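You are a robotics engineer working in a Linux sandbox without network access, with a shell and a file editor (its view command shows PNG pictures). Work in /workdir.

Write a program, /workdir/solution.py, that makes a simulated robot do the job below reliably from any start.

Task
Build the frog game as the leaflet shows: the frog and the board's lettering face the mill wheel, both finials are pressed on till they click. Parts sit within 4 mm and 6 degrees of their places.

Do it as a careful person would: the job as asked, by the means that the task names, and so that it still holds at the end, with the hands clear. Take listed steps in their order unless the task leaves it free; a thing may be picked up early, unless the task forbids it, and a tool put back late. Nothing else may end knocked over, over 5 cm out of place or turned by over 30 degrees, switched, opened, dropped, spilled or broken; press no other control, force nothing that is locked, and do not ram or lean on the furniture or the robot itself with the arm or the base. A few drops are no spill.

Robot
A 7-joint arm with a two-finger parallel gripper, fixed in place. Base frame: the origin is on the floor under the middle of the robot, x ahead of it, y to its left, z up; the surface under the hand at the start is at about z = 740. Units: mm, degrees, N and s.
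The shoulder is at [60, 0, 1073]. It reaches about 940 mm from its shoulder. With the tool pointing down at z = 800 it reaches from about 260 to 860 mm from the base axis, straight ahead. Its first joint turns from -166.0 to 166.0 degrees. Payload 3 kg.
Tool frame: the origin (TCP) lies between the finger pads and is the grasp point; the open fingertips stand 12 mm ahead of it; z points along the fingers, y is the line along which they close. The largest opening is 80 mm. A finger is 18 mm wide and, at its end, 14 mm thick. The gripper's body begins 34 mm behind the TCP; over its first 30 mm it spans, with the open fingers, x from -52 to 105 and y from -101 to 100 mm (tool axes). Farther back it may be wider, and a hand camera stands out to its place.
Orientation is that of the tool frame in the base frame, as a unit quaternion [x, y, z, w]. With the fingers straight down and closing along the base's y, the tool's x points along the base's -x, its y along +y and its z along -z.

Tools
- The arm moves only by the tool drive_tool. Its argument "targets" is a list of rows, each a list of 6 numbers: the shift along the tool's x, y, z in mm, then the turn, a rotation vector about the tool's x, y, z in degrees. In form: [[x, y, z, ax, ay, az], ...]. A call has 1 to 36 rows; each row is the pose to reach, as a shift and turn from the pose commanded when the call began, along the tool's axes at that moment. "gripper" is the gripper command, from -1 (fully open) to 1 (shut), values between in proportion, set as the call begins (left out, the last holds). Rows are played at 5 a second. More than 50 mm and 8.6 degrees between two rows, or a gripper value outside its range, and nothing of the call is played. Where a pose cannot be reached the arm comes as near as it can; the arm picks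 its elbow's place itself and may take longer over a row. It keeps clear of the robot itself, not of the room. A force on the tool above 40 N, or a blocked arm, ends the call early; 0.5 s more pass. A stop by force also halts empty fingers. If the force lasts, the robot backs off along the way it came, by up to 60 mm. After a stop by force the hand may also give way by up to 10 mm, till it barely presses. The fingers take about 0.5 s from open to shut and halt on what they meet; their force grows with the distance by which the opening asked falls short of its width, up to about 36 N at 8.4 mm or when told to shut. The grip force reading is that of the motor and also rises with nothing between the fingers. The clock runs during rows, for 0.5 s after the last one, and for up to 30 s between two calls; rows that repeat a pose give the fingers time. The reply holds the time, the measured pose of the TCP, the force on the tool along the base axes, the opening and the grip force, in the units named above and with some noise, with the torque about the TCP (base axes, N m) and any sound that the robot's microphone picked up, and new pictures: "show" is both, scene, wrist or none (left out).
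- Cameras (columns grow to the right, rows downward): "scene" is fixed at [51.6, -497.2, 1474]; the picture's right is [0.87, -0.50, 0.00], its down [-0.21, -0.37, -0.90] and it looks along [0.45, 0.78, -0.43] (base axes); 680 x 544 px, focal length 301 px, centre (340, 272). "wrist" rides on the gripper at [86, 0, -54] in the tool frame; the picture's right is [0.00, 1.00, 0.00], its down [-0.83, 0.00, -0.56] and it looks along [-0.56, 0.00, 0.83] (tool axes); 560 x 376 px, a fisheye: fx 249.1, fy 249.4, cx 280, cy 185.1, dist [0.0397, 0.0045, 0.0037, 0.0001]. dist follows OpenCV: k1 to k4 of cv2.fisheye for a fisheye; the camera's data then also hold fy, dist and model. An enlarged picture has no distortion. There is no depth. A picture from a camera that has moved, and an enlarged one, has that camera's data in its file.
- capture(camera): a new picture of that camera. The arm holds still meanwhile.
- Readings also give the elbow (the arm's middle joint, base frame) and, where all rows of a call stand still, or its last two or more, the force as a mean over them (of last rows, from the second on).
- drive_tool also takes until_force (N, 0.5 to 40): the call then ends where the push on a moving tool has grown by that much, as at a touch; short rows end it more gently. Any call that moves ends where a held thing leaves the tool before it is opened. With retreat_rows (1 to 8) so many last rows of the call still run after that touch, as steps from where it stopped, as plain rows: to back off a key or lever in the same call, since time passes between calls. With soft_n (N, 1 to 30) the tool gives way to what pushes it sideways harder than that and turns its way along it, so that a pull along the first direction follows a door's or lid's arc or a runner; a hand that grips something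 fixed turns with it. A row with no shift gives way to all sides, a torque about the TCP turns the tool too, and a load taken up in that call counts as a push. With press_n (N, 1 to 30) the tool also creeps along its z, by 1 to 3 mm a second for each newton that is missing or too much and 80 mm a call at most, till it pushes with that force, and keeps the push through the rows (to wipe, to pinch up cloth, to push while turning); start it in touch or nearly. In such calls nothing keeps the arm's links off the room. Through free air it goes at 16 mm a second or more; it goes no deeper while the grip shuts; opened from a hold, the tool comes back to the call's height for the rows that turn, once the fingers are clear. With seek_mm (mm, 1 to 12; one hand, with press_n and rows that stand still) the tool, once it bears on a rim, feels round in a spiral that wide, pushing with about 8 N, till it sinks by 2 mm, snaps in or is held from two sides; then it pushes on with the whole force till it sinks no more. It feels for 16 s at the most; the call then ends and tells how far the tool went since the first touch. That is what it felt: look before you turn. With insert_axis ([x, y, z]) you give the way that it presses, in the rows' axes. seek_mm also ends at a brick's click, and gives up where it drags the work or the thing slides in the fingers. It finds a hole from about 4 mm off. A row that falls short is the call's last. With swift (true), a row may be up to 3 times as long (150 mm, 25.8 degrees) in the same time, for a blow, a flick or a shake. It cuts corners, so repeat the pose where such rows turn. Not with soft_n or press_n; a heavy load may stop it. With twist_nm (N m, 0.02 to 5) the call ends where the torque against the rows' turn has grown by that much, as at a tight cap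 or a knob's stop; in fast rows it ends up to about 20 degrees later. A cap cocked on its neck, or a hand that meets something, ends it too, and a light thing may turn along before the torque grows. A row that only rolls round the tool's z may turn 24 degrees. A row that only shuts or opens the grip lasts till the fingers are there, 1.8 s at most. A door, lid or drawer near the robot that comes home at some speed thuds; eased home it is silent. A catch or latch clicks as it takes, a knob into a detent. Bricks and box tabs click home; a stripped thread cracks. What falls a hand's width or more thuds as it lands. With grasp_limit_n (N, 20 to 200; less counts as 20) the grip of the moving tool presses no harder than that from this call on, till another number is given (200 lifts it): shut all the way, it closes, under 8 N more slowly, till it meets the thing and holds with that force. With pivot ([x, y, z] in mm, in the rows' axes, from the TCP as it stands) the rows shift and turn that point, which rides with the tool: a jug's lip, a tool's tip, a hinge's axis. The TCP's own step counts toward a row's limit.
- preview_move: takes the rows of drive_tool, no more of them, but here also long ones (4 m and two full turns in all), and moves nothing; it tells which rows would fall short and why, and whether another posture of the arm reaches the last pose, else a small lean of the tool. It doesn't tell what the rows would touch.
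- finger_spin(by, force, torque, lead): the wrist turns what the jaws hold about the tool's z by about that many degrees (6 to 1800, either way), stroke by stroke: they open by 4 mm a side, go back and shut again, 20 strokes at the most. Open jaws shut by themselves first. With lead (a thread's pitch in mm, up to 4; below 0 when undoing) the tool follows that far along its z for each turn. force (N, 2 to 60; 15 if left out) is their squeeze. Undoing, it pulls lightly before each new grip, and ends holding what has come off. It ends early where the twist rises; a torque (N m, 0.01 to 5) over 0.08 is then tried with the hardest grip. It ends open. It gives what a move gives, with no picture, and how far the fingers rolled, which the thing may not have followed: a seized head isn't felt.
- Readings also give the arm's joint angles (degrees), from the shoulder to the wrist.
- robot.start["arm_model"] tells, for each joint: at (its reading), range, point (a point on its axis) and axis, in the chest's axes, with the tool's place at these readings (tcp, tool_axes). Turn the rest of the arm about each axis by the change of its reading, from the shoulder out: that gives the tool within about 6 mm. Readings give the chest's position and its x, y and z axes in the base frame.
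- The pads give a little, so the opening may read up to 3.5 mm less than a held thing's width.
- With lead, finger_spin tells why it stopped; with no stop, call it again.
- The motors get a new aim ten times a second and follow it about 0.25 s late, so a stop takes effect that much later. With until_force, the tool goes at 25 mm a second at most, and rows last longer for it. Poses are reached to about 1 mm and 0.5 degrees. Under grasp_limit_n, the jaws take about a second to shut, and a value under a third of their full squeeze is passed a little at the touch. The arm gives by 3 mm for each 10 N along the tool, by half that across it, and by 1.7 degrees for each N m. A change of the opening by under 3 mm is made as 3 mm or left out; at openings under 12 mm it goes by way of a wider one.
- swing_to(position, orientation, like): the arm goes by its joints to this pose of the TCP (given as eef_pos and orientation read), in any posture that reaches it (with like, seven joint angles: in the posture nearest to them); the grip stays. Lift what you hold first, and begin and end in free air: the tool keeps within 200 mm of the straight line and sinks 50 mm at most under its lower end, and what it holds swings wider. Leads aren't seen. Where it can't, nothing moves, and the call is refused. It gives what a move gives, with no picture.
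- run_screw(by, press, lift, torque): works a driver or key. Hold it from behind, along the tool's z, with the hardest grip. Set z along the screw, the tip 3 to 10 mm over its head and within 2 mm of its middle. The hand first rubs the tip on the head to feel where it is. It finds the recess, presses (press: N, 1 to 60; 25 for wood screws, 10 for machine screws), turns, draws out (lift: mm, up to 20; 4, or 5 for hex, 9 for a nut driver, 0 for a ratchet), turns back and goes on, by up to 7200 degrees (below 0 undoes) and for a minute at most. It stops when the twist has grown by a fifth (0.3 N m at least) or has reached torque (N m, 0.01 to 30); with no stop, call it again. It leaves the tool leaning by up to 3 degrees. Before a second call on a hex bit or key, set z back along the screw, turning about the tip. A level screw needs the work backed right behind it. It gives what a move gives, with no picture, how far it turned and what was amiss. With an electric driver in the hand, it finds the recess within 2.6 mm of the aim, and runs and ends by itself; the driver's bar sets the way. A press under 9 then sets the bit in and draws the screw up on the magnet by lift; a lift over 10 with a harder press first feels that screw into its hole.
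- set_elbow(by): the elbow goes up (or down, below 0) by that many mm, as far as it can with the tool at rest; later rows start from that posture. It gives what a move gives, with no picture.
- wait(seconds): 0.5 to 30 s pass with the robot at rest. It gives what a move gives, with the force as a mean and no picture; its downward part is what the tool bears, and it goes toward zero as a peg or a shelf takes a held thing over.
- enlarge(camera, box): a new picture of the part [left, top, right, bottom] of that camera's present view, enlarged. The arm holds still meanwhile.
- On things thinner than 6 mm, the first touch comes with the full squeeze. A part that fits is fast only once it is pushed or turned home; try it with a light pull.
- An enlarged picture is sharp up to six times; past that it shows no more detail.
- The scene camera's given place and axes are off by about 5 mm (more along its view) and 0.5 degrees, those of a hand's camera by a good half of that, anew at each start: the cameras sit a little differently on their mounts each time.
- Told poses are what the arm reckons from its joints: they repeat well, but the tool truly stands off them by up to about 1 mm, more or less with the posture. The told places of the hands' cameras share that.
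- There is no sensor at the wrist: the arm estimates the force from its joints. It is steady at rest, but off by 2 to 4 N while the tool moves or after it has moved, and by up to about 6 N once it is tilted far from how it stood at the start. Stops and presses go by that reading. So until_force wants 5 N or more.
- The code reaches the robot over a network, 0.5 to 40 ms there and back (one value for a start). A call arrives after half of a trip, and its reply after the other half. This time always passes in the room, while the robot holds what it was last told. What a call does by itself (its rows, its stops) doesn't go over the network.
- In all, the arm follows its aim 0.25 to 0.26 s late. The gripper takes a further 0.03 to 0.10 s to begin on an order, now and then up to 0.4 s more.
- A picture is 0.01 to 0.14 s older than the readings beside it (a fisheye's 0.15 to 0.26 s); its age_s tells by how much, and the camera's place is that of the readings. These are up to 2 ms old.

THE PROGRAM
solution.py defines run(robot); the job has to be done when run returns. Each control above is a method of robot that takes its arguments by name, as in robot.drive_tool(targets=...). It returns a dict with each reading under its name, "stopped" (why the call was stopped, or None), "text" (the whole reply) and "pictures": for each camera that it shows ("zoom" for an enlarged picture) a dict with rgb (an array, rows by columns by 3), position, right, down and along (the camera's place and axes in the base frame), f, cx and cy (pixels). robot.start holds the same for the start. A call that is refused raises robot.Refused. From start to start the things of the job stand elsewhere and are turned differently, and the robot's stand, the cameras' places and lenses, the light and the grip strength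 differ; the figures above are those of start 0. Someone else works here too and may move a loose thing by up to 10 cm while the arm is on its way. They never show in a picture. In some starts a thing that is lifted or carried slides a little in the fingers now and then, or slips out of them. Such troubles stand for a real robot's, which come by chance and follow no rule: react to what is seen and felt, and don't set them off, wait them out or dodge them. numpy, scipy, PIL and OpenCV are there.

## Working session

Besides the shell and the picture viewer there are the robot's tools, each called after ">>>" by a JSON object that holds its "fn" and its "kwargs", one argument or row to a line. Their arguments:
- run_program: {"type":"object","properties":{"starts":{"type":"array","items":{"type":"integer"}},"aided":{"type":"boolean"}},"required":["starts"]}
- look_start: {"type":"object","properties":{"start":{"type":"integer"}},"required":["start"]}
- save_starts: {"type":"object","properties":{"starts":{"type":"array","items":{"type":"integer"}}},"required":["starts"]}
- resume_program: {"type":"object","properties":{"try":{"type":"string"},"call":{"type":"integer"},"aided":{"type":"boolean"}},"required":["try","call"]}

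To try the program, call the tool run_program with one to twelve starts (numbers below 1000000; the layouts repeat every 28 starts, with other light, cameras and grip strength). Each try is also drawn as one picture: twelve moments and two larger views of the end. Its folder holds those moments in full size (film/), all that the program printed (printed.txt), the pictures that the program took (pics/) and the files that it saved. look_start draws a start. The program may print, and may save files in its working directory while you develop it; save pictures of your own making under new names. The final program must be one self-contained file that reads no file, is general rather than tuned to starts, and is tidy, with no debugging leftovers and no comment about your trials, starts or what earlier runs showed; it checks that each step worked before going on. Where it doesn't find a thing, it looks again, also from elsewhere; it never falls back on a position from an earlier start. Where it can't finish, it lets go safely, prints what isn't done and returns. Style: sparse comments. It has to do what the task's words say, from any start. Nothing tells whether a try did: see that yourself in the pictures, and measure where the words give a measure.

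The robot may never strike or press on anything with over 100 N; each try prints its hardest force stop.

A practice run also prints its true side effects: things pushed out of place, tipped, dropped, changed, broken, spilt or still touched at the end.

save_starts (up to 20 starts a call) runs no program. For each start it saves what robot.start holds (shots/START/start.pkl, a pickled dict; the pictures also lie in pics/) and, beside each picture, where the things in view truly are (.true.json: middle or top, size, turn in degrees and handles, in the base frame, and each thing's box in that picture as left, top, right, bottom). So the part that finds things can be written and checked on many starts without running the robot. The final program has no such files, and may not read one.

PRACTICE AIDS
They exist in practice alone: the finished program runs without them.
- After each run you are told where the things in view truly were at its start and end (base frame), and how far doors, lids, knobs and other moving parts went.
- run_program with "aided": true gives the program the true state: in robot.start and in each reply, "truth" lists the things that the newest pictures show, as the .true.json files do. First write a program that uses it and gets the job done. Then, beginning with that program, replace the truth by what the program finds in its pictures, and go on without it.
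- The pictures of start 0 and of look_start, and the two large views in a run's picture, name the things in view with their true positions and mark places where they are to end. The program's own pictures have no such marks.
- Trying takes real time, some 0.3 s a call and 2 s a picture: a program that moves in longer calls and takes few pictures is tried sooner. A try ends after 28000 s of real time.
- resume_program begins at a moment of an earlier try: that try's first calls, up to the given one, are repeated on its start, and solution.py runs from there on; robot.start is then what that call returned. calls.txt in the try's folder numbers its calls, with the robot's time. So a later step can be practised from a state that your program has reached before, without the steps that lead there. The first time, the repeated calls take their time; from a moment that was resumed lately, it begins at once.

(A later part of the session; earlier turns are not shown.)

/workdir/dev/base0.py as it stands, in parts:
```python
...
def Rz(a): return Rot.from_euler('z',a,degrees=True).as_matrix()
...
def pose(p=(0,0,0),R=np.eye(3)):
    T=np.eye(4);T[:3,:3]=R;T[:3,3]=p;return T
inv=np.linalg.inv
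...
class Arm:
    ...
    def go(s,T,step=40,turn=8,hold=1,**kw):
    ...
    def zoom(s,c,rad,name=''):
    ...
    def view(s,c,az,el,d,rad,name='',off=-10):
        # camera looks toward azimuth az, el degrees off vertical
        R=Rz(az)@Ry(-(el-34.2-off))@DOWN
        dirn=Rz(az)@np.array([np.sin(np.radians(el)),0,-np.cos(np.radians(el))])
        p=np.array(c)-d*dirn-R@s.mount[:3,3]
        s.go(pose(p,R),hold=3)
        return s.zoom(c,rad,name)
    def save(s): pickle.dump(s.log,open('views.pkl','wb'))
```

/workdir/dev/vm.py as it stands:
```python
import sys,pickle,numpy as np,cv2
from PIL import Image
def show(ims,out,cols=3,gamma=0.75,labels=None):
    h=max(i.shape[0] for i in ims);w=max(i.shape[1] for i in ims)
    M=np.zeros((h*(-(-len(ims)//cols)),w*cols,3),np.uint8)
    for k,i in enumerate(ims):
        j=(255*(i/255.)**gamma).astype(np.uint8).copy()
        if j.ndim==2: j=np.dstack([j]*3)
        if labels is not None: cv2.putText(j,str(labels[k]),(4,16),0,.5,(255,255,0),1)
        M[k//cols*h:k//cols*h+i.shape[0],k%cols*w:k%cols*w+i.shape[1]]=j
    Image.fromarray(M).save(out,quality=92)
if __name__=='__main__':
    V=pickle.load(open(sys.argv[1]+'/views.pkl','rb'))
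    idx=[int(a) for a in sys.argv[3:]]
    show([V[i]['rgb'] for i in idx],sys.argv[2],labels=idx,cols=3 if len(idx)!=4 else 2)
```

View /workdir/v/a.jpg

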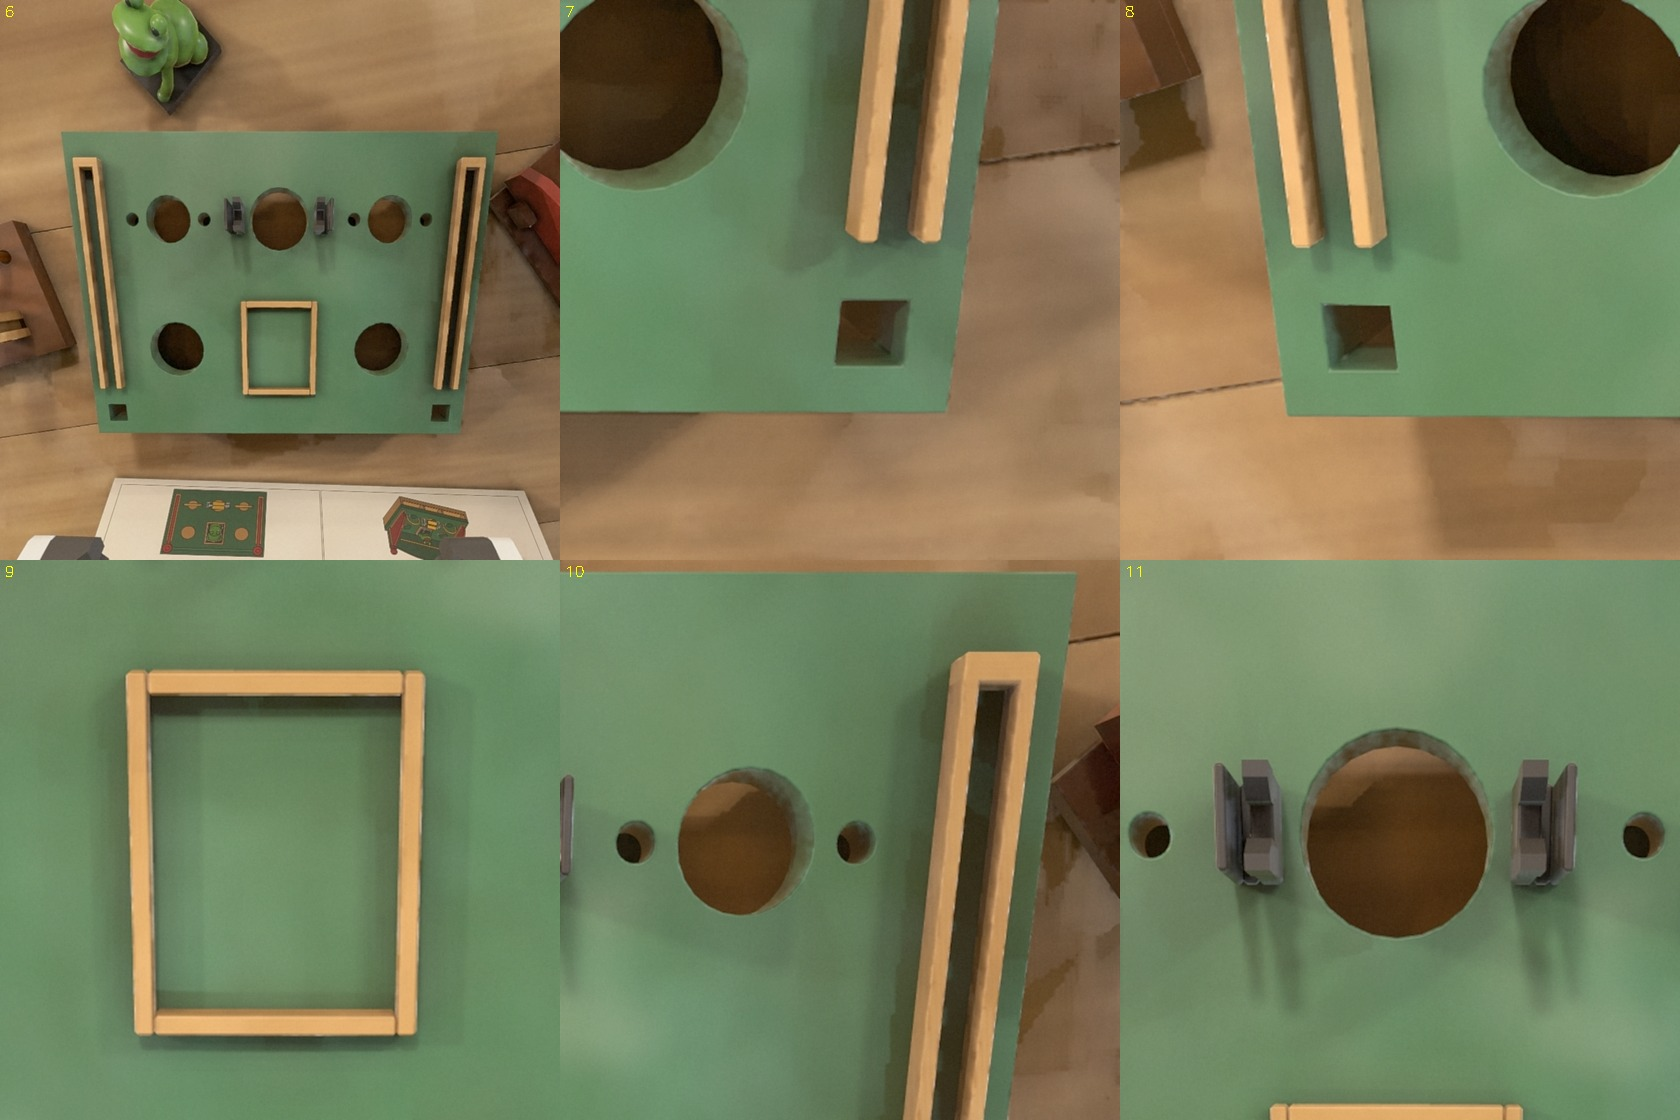

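View /workdir/v/b.jpg

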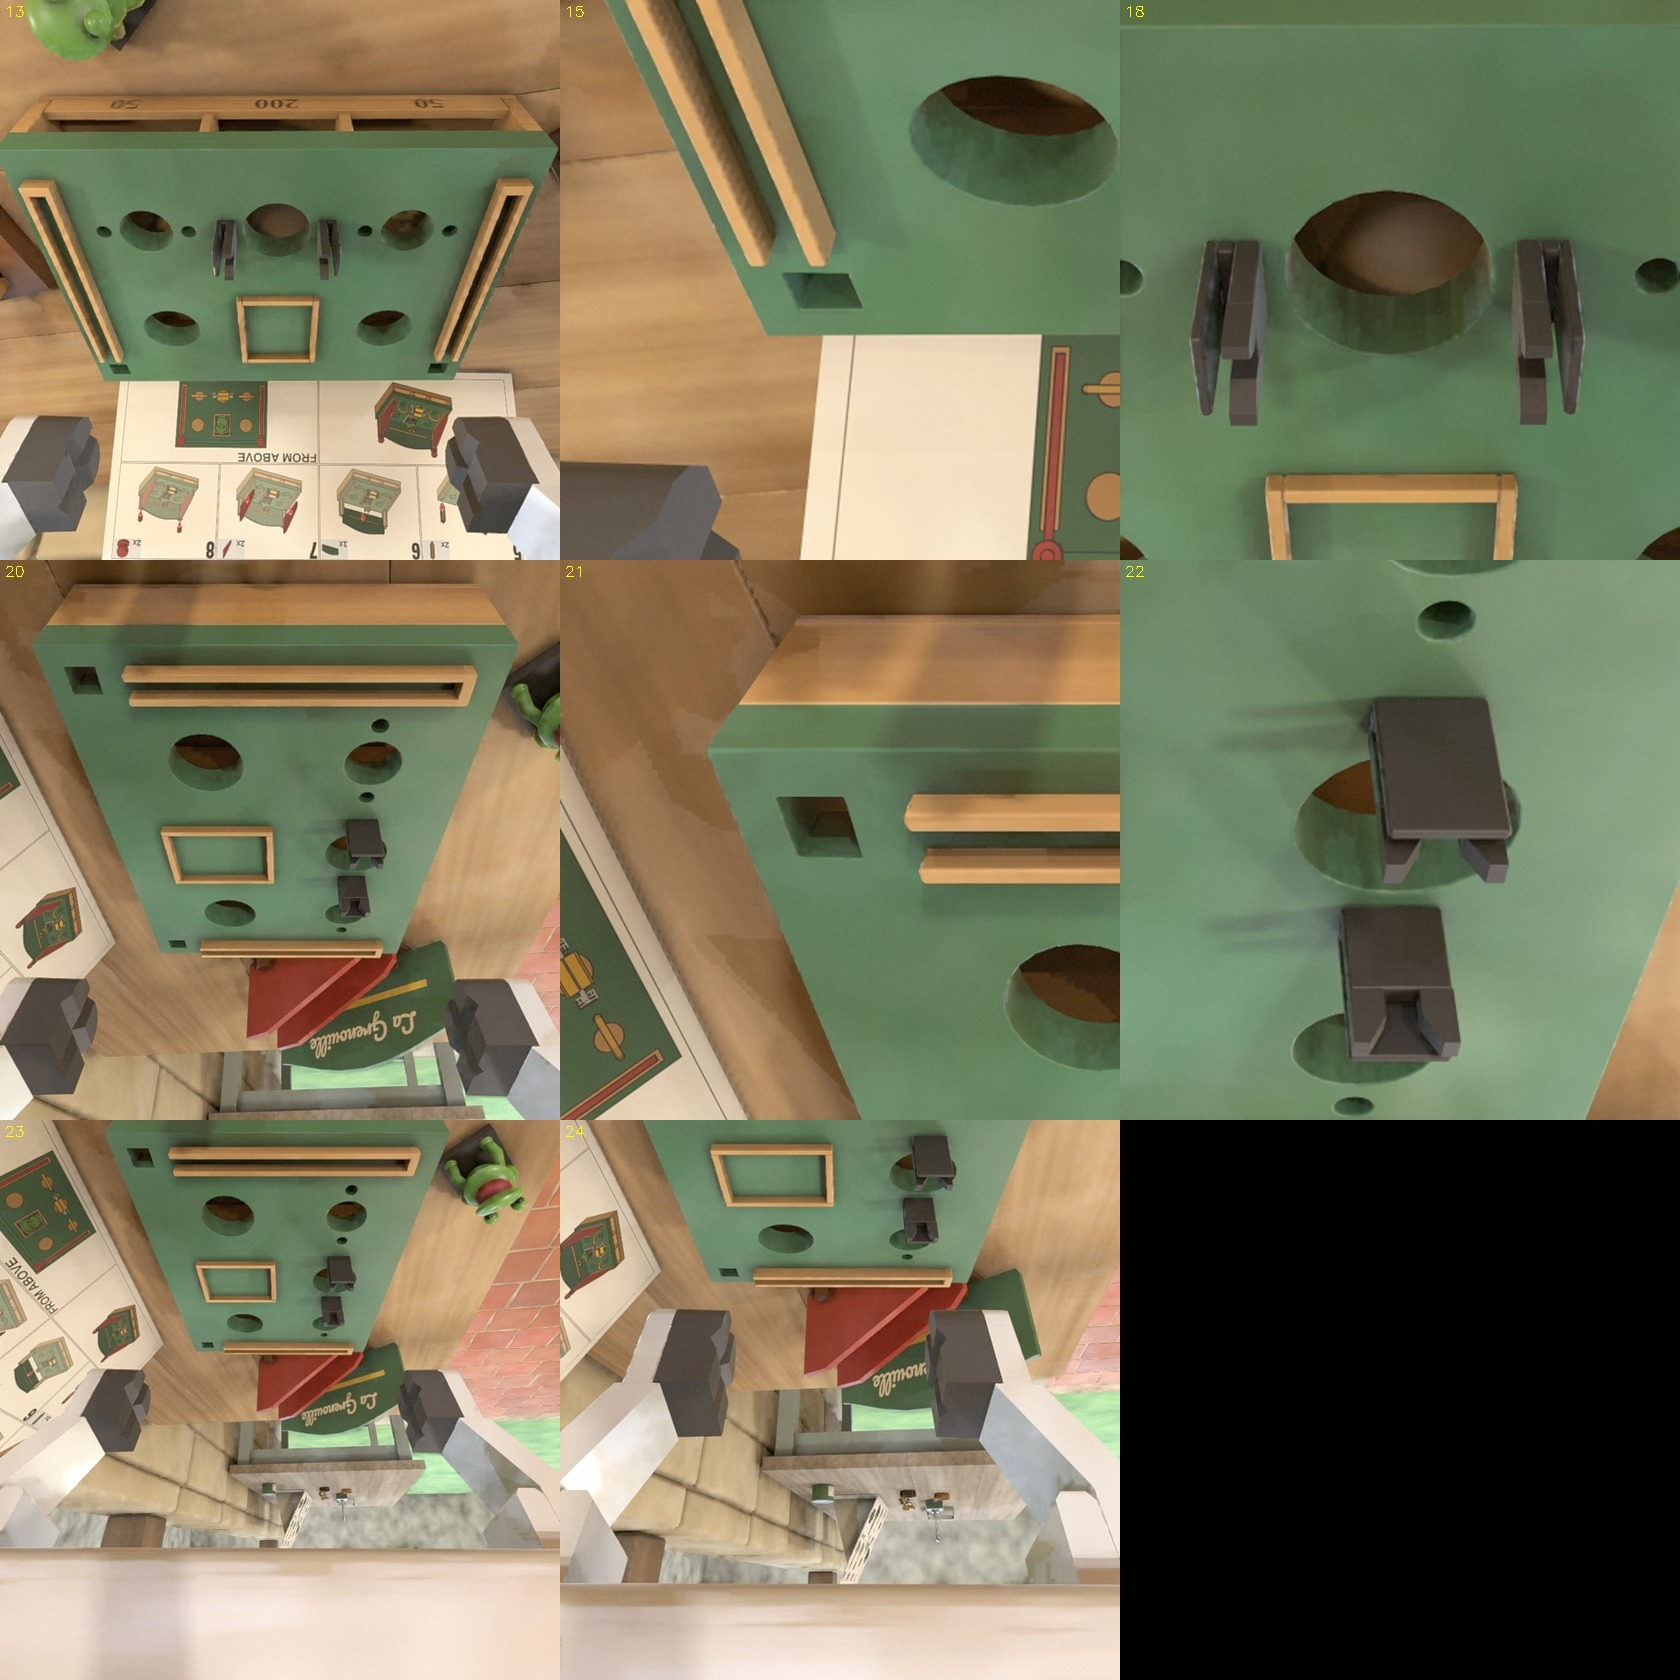

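```bash
cd /workdir; cat dev/base0.py > solution.py; cat >> solution.py <<'E'
def run(robot):
    a=Arm(robot)
    def up():
        T=a.T.copy();T[2,3]=max(T[2,3],1000);a.go(T)
    h=np.array([542,239,790.])
    a.view(h,52,8,330,130,'holder')
    a.zoom([514,292,860],30);a.zoom([561,256,860],30);a.zoom([488,243,790],45)
    a.view(h+[0,0,10],52,60,260,120,'holder',off=0)
    a.zoom([514,292,850],30);a.zoom([514,292,780],30);a.zoom([488,243,785],45)
    a.view(h+[0,0,10],110,60,330,120,'holder',off=0)
    a.zoom([561,256,850],30);a.zoom([561,256,780],30)
    up()
    a.view([587,69,754],13,3,230,30,'finial',off=-15)
    a.view([587,69,754],13,55,230,30,'finial',off=0)
    a.view([587,69,754],103,55,230,30,'finial',off=0)
    a.view([490,120,754],39,50,230,30,'finial',off=0)
    up()
    a.view([761,185,754],41,15,230,45,'wheel',off=-15)
    a.view([761,185,754],20,55,230,45,'wheel',off=0)
    a.view([761,185,754],110,55,230,45,'wheel',off=0)
    up()
    a.view([330,250,777],81,15,330,150,'x',off=-15)
    a.view([260,290,777],81,3,260,55,'frog',off=-15)
    a.view([260,290,777],171,55,260,55,'frog',off=0)
    a.view([260,290,777],81,35,260,55,'frog',off=0)
    a.view([260,290,777],-9,55,260,55,'frog',off=0)
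    up()
    b=np.array([136,655,800.])
    a.view(b,78,12,350,160,'rack',off=-15)
    a.view(b,78,50,330,150,'rack',off=0)
    a.zoom(b+[-15,-70,-20],80)
    a.view(b,168,55,350,160,'rack',off=0)
    a.zoom([187+17,644+80,790],55);a.zoom([187-17,644-80,780],55)
    a.view(b,78,30,350,150,'rack',off=0)
    a.view(b,10,55,350,160,'rack',off=0)
    a.save()
E
```

```text
(no output)
```

>>> {"fn": "run_program", "kwargs": {
  "starts": [7]
}}

```text
start 7: the program ran to its end; ended at 71 s after 55 calls; force stops 0; side effects: none; picture: runs/005_start7/film.png
truly, at the start (base frame, mm): game table middle [354.0, 464.0, 791.0], turned -54.0 degrees; corner post middle [514.0, 292.0, 808.0], turned -38.0 degrees; hoop middle [488.0, 243.0, 779.0], turned -38.0 degrees; corner post middle [561.0, 256.0, 808.0], turned -38.0 degrees; hoop middle [559.0, 188.0, 779.0], turned -38.0 degrees; back board middle [85.0, 666.0, 807.0], turned 78.0 degrees; side board middle [136.0, 655.0, 794.0], turned -12.0 degrees; side board middle [187.0, 644.0, 794.0], turned -12.0 degrees; frog middle [260.0, 290.0, 777.0], turned 81.0 degrees; mill wheel middle [761.0, 185.0, 754.0], turned 131.0 degrees; finial middle [587.0, 69.0, 754.0], turned -77.0 degrees; finial middle [490.0, 120.0, 754.0], turned 129.0 degrees; post holder middle [542.0, 239.0, 751.0], turned -38.0 degrees
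truly, at the end (base frame, mm): game table middle [394.0, 482.0, 791.0], turned -55.0 degrees; corner post middle [514.0, 292.0, 808.0], turned -38.0 degrees; hoop middle [488.0, 243.0, 779.0], turned -38.0 degrees; corner post middle [561.0, 256.0, 808.0], turned -38.0 degrees; hoop middle [559.0, 188.0, 779.0], turned -38.0 degrees; back board middle [85.0, 666.0, 807.0], turned 78.0 degrees; side board middle [136.0, 655.0, 794.0], turned -12.0 degrees; side board middle [187.0, 644.0, 794.0], turned -12.0 degrees; frog middle [260.0, 290.0, 777.0], turned 81.0 degrees; mill wheel middle [761.0, 185.0, 754.0], turned 131.0 degrees; finial middle [587.0, 69.0, 754.0], turned -77.0 degrees; finial middle [490.0, 120.0, 754.0], turned 129.0 degrees; board rack middle [136.0, 655.0, 753.0], turned -12.0 degrees
[-0.2 -0.5 -0.1] [-0.09 -0.04 -0.03] F [0.7, -0.2, -2.0] q [-1.8, 21.6, -4.7, 121.5, 29.1, 48.2, -131.1] 80.0 None
go [428.6  70.1 873.2] err [-0.3  0.5 -0.7] [ 0.25 -0.09 -0.1 ] F [2.1, -0.8, -2.6] q [12.5, -5.4, 5.6, 165.3, 49.6, 7.8, -69.5] 80.0 None
go [ 428.3   70.6 1000. ] err [ 0.7 -0.1  0.4] [0. 0. 0.] F [-0.2, -1.6, -0.1] q [-1.6, -31.7, 12.5, 164.2, 24.8, 35.2, -48.2] 80.0 None
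go [777.6 199.3 916. ] err [-0.1  0.  -0.6] [-0.12  0.04 -0.01] F [0.9, -0.1, -1.3] q [6.5, 49.0, 14.4, 67.9, -13.4, 68.6, -19.1] 80.0 None
go [677.2 154.4 865.8] err [ 0.4 -0.5 -0. ] [ 0.1  -0.13  0.2 ] F [1.0, -0.5, -2.0] q [1.6, 27.4, 11.1, 122.8, -10.4, 9.8, 0.7] 80.0 None
go [791.6 101.2 865.8] err [-0.1  1.1  0.1] [-0.37 -0.35 -0.22] F [-2.1, -1.3, 0.2] q [-23.5, 61.5, 43.2, 68.6, -18.5, 66.6, -98.6] 80.0 None
go [ 791.5  102.3 1000. ] err [-0.8  0.6 -0.5] [0.07 0.24 0.15] F [0.5, -1.6, 0.3] q [-24.3, 53.4, 47.6, 63.5, -16.1, 79.0, -96.3] 80.0 None
go [ 329.5  246.  1035.6] err [ 0.2 -1.1 -1. ] [0.   0.03 0.17] F [1.6, -0.7, -1.6] q [0.3, -37.1, 41.1, 150.9, 22.7, 63.9, -57.5] 80.0 None
go [268.5 342.9 960.9] err [0.  0.7 0.3] [0.14 0.1  0.03] F [0.6, 0.5, -2.4] q [-7.6, -19.6, 68.1, 142.1, 12.9, 61.4, -32.0] 80.0 None
go [372.4 272.3 906. ] err [ 0.2  0.1 -0.3] [-0.14 -0.12  0.01] F [-0.6, 2.3, -0.7] q [0.3, 1.7, 35.8, 142.5, 17.3, 52.6, -147.3] 80.0 None
go [250.3 228.  937.2] err [ 0.5 -0.6 -0.1] [-0.09 -0.33 -0.08] F [0.9, -2.7, -1.1] q [8.4, -46.1, 51.3, 170.1, 46.3, 52.3, -63.8] 80.0 None
go [147.6 307.7 906. ] err [-0.3 -0.  -0.8] [-0.11 -0.    0.12] F [1.1, -1.6, -1.1] q [78.1, -20.0, 1.9, 168.5, -35.6, 36.4, 118.8] 80.0 None
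go [ 147.3  307.7 1000. ] err [-0.7  0.4  0.2] [-0.13  0.03 -0.1 ] F [-0.2, -1.0, -1.5] q [83.1, -35.8, 0.4, 164.3, -25.3, 55.0, 107.8] 80.0 None
go [ 137.2  660.2 1078. ] err [-0.1  0.3 -2.7] [ 0.14  0.28 -0.12] F [0.2, 0.1, -0.9] q [89.1, 26.2, -7.7, 80.3, 3.9, 81.2, 3.1] 80.0 None
go [103.7 502.7 983.5] err [-0.1  0.2  0.8] [0.03 0.1  0.3 ] F [1.2, -0.6, -0.1] q [90.4, -5.8, -5.4, 144.7, -5.9, 25.6, 12.2] 80.0 None
go [319.4 616.1 980.7] err [-0.5  0.4  0.2] [-0.03 -0.06 -0.2 ] F [-0.6, -0.1, -0.2] q [72.0, 29.8, -12.1, 90.4, 27.9, 69.2, -119.1] 80.0 None
go [ 116.6  563.4 1043. ] err [ 0.3  0.4 -0.3] [0.29 0.17 0.12] F [-0.2, -0.9, -0.3] q [101.9, 7.4, -18.4, 112.9, 2.8, 64.4, 4.4] 80.0 None
go [-48.6 622.3 980.7] err [-0.3  0.3  0.1] [-0.15 -0.03 -0.  ] F [0.8, -1.1, -1.1] q [123.9, 22.0, -21.2, 105.1, -15.6, 56.6, 102.9] 80.0 None
```

```bash
cd /workdir; python3 dev/vm.py runs/005_start7 v/a.jpg 0 1 2 4 5 6 7 8 9; python3 dev/vm.py runs/005_start7 v/b.jpg 11 12 13 14 15 16 17 19 20;  python3 dev/vm.py runs/005_start7 v/c.jpg 21 22 23 24 25 26 27 28 30
```

```text
(no output)
```

View /workdir/v/a.jpg

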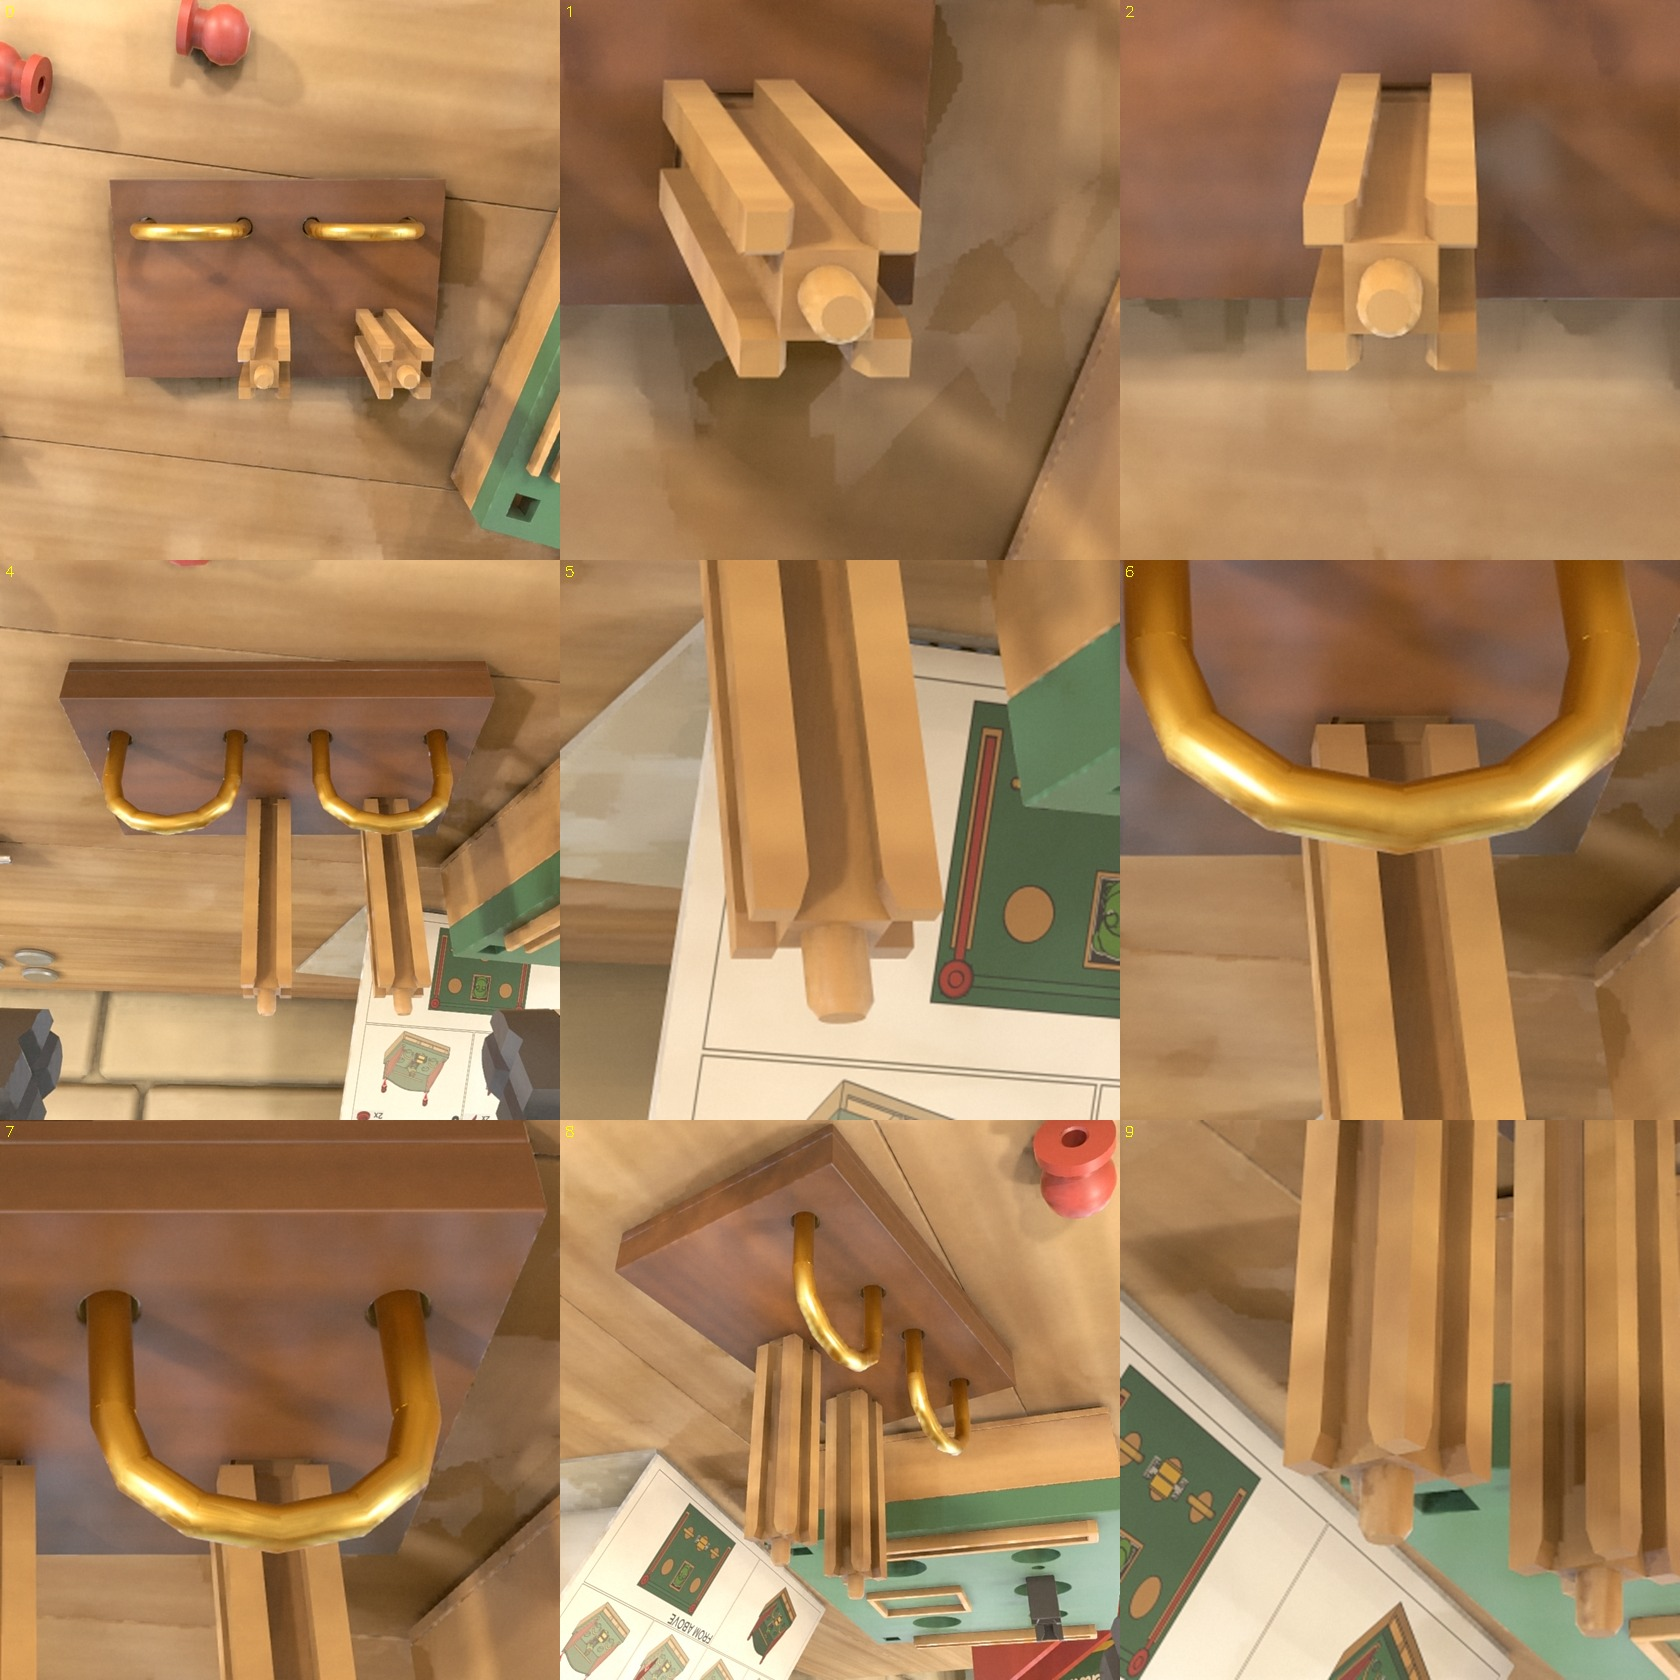

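View /workdir/v/b.jpg

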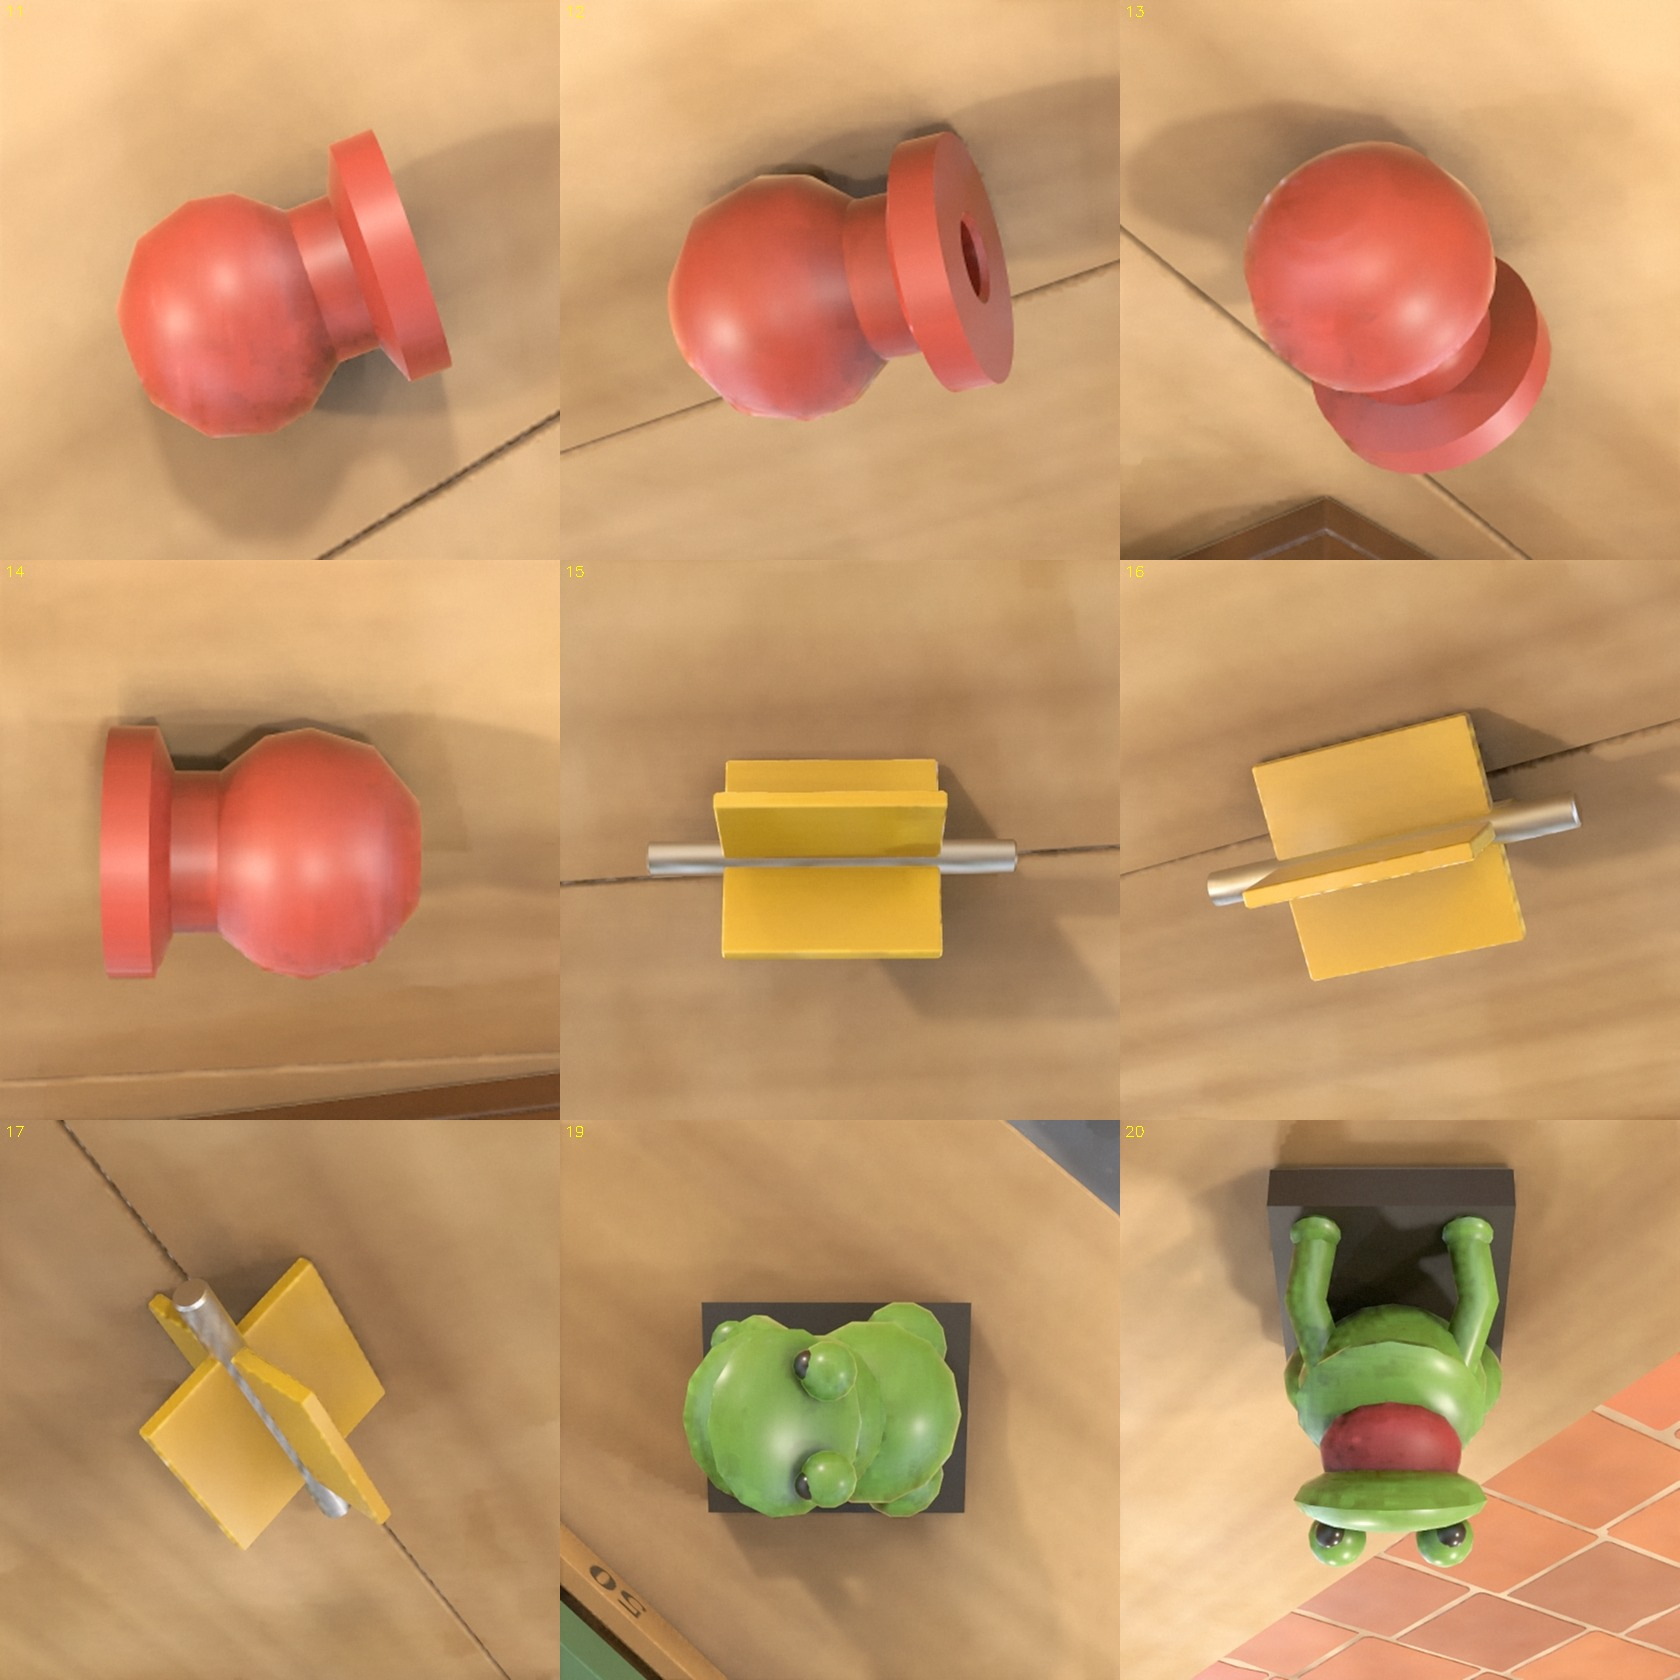

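View /workdir/v/c.jpg

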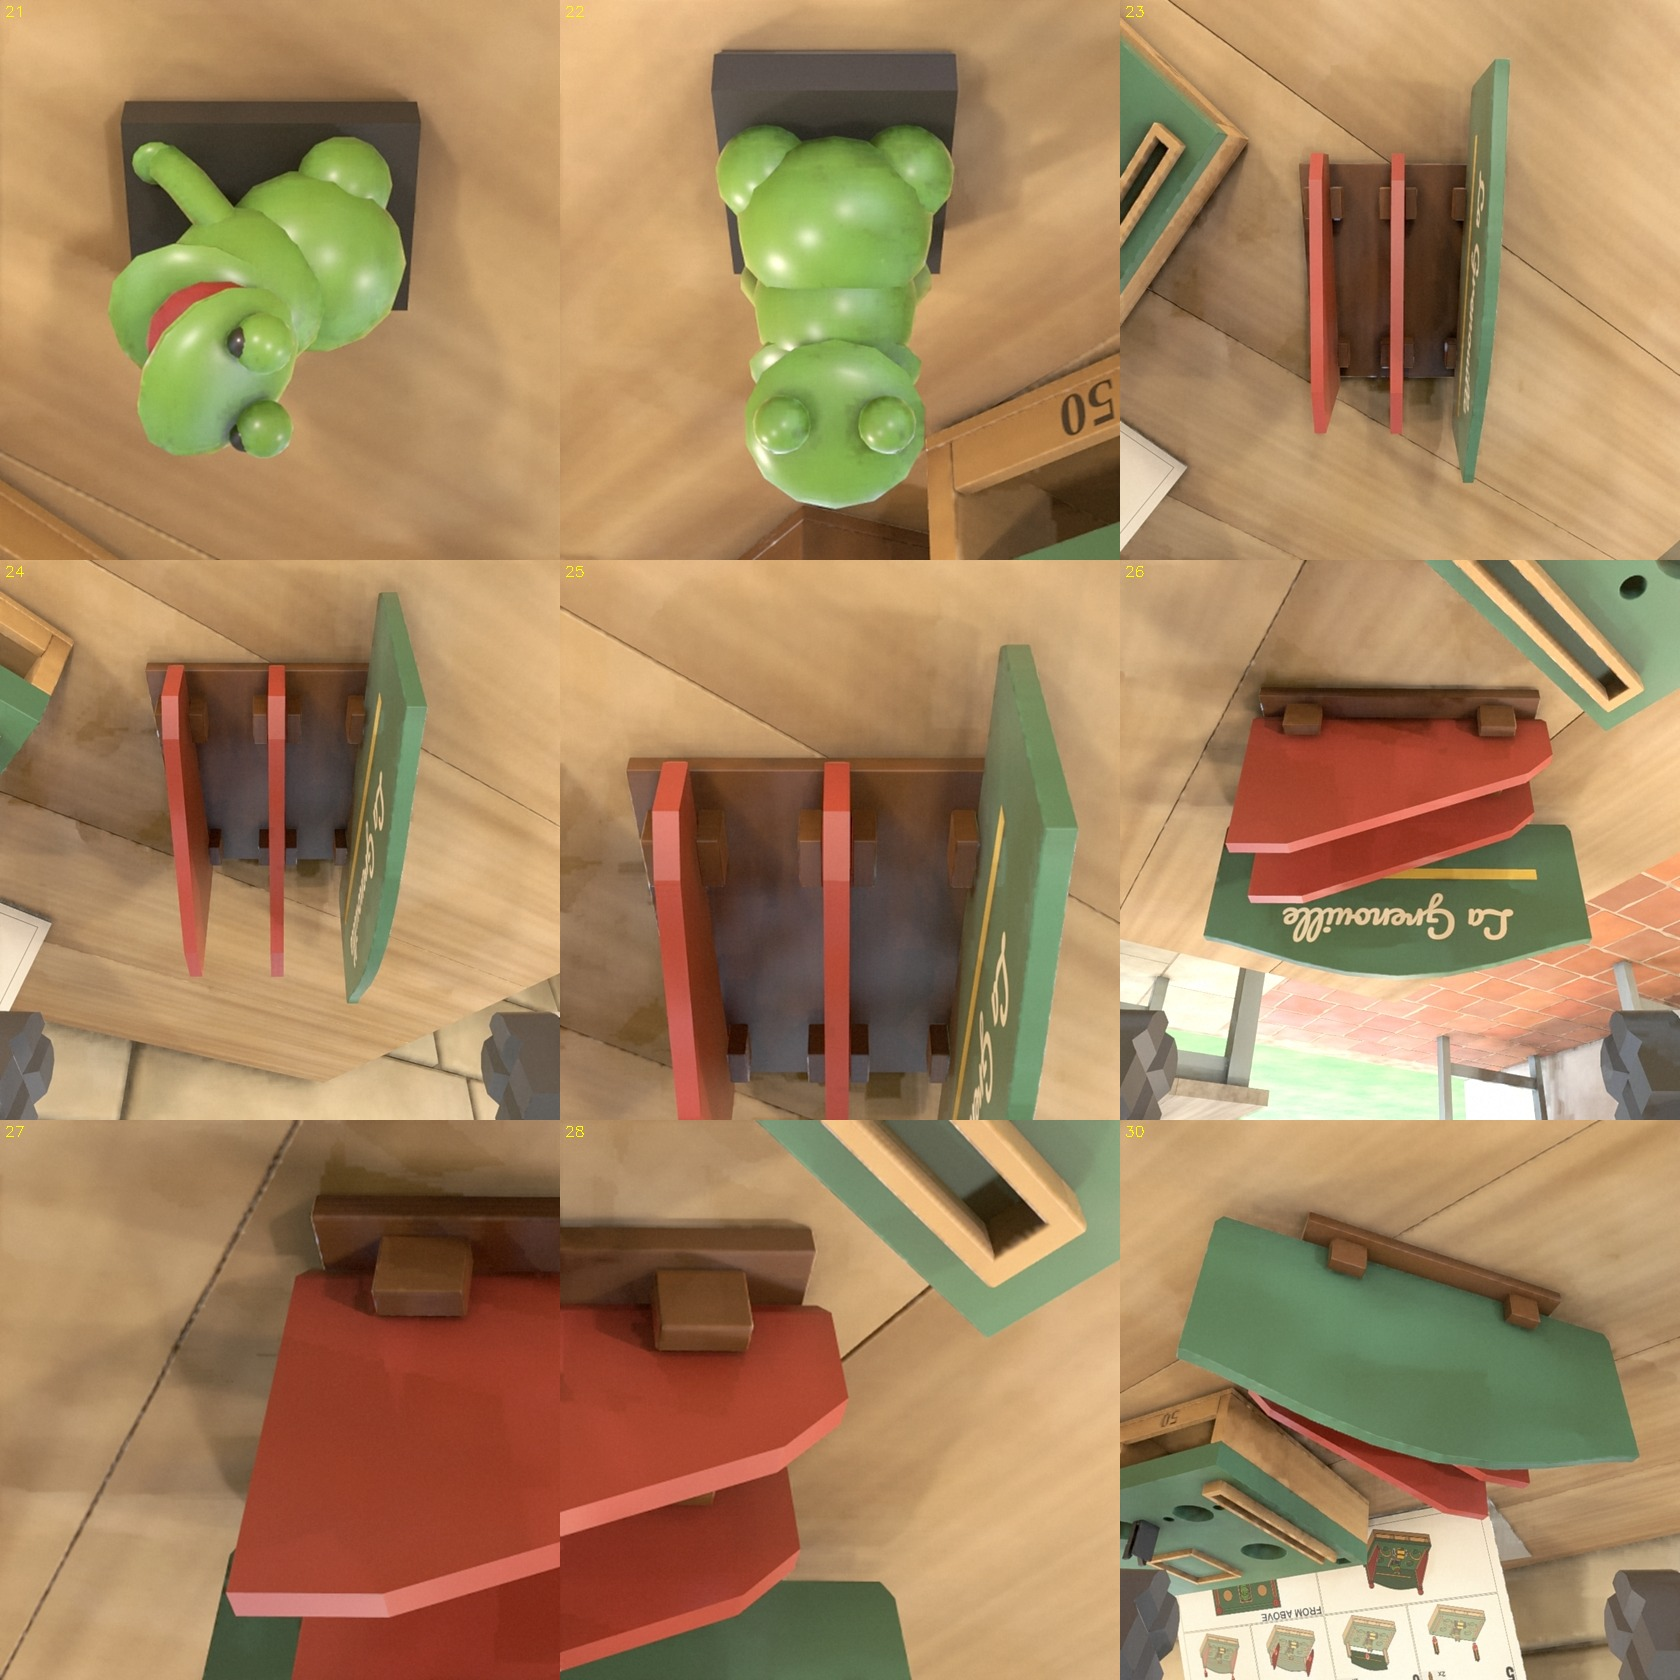

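```bash
cd /workdir; cat > dev/tri.py <<'E'
import pickle,numpy as np,sys
sys.path.insert(0,'/workdir/dev')
from base0 import *
np.set_printoptions(precision=2,suppress=True,linewidth=170)
A=pickle.load(open('/workdir/runs/004_start7/views.pkl','rb'))
B=pickle.load(open('/workdir/runs/005_start7/views.pkl','rb'))
FIX=np.eye(4)
import os
if os.path.exists('/workdir/dev/fix7.npy'): FIX=np.load('/workdir/dev/fix7.npy')
def cam(v): return pose(v['position'],np.array([v['right'],v['down'],v['along']]).T)@FIX
def ray(v,u):
    C=cam(v);d=C[:3,:3]@[(u[0]%560+.5-v['cx'])/v['f'],(u[1]%560+.5-v['cy'])/v['f'],1];return C[:3,3],d/np.linalg.norm(d)
def tri(T,*obs):
    M=np.zeros((3,3));b=np.zeros(3)
    rs=[ray(v,u) for v,u in obs]
    for o,d in rs:
        P=np.eye(3)-np.outer(d,d);M+=P;b+=P@o
    p=np.linalg.solve(M,b)
    return (inv(T)@np.r_[p,1])[:3],round(max(np.linalg.norm(np.cross(p-o,d)) for o,d in rs),2)
def onpl(T,v,u,ax,val):
    o,d=ray(v,u);o=(inv(T)@np.r_[o,1])[:3];d=T[:3,:3].T@d
    return o+d*(val-o[ax])/d[ax]
E
cat > /tmp/t.py <<'E'
import sys;sys.path.insert(0,'/workdir/dev')
from tri import *
T=pose([354,464,740],Rz(-54))
print(tri(T,(A[6],(497,132)),(A[13],(558,149)),(A[20],(398,393))))
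print(tri(T,(A[6],(459,433)),(A[13],(453,380)),(A[20],(161,393))))
print(tri(T,(A[6],(99,433)),(A[13],(105,380)),(A[20],(34,85))))
print(tri(T,(A[6],(62,132)),(A[20],(518,85))))
print('rail end',tri(T,(A[8],(1292,247)),(A[15],(751,265))),tri(T,(A[8],(1375,247)),(A[15],(829,265))))
print('frame',tri(T,(A[9],(126,672)),(A[18],(1266,490))))
print('fork top',tri(T,(A[18],(1229,424)),(A[22],(1384,882))),tri(T,(A[18],(1257,424)),(A[22],(1384,882))))
for z in (66,):
  for n,v,us in [('mortise',7,[(841,300),(910,300),(904,365),(835,365),(946,412)]),('mortise',8,[(1322,304),(1391,305),(1398,370),(1329,370),(1287,415)]),
   ('holes',10,[(616,842),(655,842),(678,842),(814,842),(837,842),(876,842),(745,767),(745,915)]),('mid',11,[(1300,835),(1495,835),(1397,728),(1397,938)]),('rear',6,[(151,349),(204,349),(178,322),(178,375)])]:
    print(n,[onpl(T,A[v],u,2,z)[:2] for u in us])
print('rail',[onpl(T,A[10],u,2,78)[:2] for u in [(968,653),(1040,653),(980,684),(1020,684)]])
print('frame',[onpl(T,A[9],u,2,72)[:2] for u in [(126,672),(425,672),(417,1035),(134,1035),(149,695),(402,695)]])
E
python3 /tmp/t.py
```

```text
(array([-146.13, -107.27,   70.96]), np.float64(1.33))
(array([-147.  ,  110.71,   70.74]), np.float64(0.69))
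(array([149.48, 110.84,  69.98]), np.float64(1.41))
(array([ 148.94, -105.27,   70.74]), np.float64(0.04))
rail end (array([141.68,  72.37,  77.09]), np.float64(0.09)) (array([124.86,  72.27,  77.21]), np.float64(0.24))
frame (array([30.44,  5.74, 74.06]), np.float64(0.2))
fork top (array([ 30.97, -41.9 , 104.07]), np.float64(2.63)) (array([ 26.62, -41.63, 102.14]), np.float64(1.23))
mortise [array([-123.45,   87.52]), array([-138.06,   87.47]), array([-138.47,  102.  ]), array([-123.68,  102.05]), array([-148.78,  112.69])]
mortise [array([141.42,  87.7 ]), array([126.75,  87.88]), array([126.71, 102.46]), array([141.59, 102.51]), array([151.87, 112.85])]
holes [array([-47.78, -51.76]), array([-57.  , -51.78]), array([-62.43, -51.8 ]), array([-94.56, -51.88]), array([-100. ,  -51.9]), array([-109.21,  -51.92]), array([-77.04, -67.95]), array([-79.49, -35.68])]
mid [array([ 23.06, -51.59]), array([-19.75, -51.7 ]), array([  1.8 , -72.89]), array([  1.73, -30.37])]
rear [array([102.4 ,  43.09]), array([60.6 , 42.96]), array([79.71, 22.04]), array([82.49, 63.96])]
rail [array([-121.59,  -88.89]), array([-137.39,  -88.93]), array([-125.  ,  -82.81]), array([-133.83,  -82.83])]
frame [array([30.43,  5.86]), array([-26.93,   5.69]), array([-27.26,  77.74]), array([30.53, 77.94]), array([26.1 , 10.16]), array([-22.62,  10.01])]
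```

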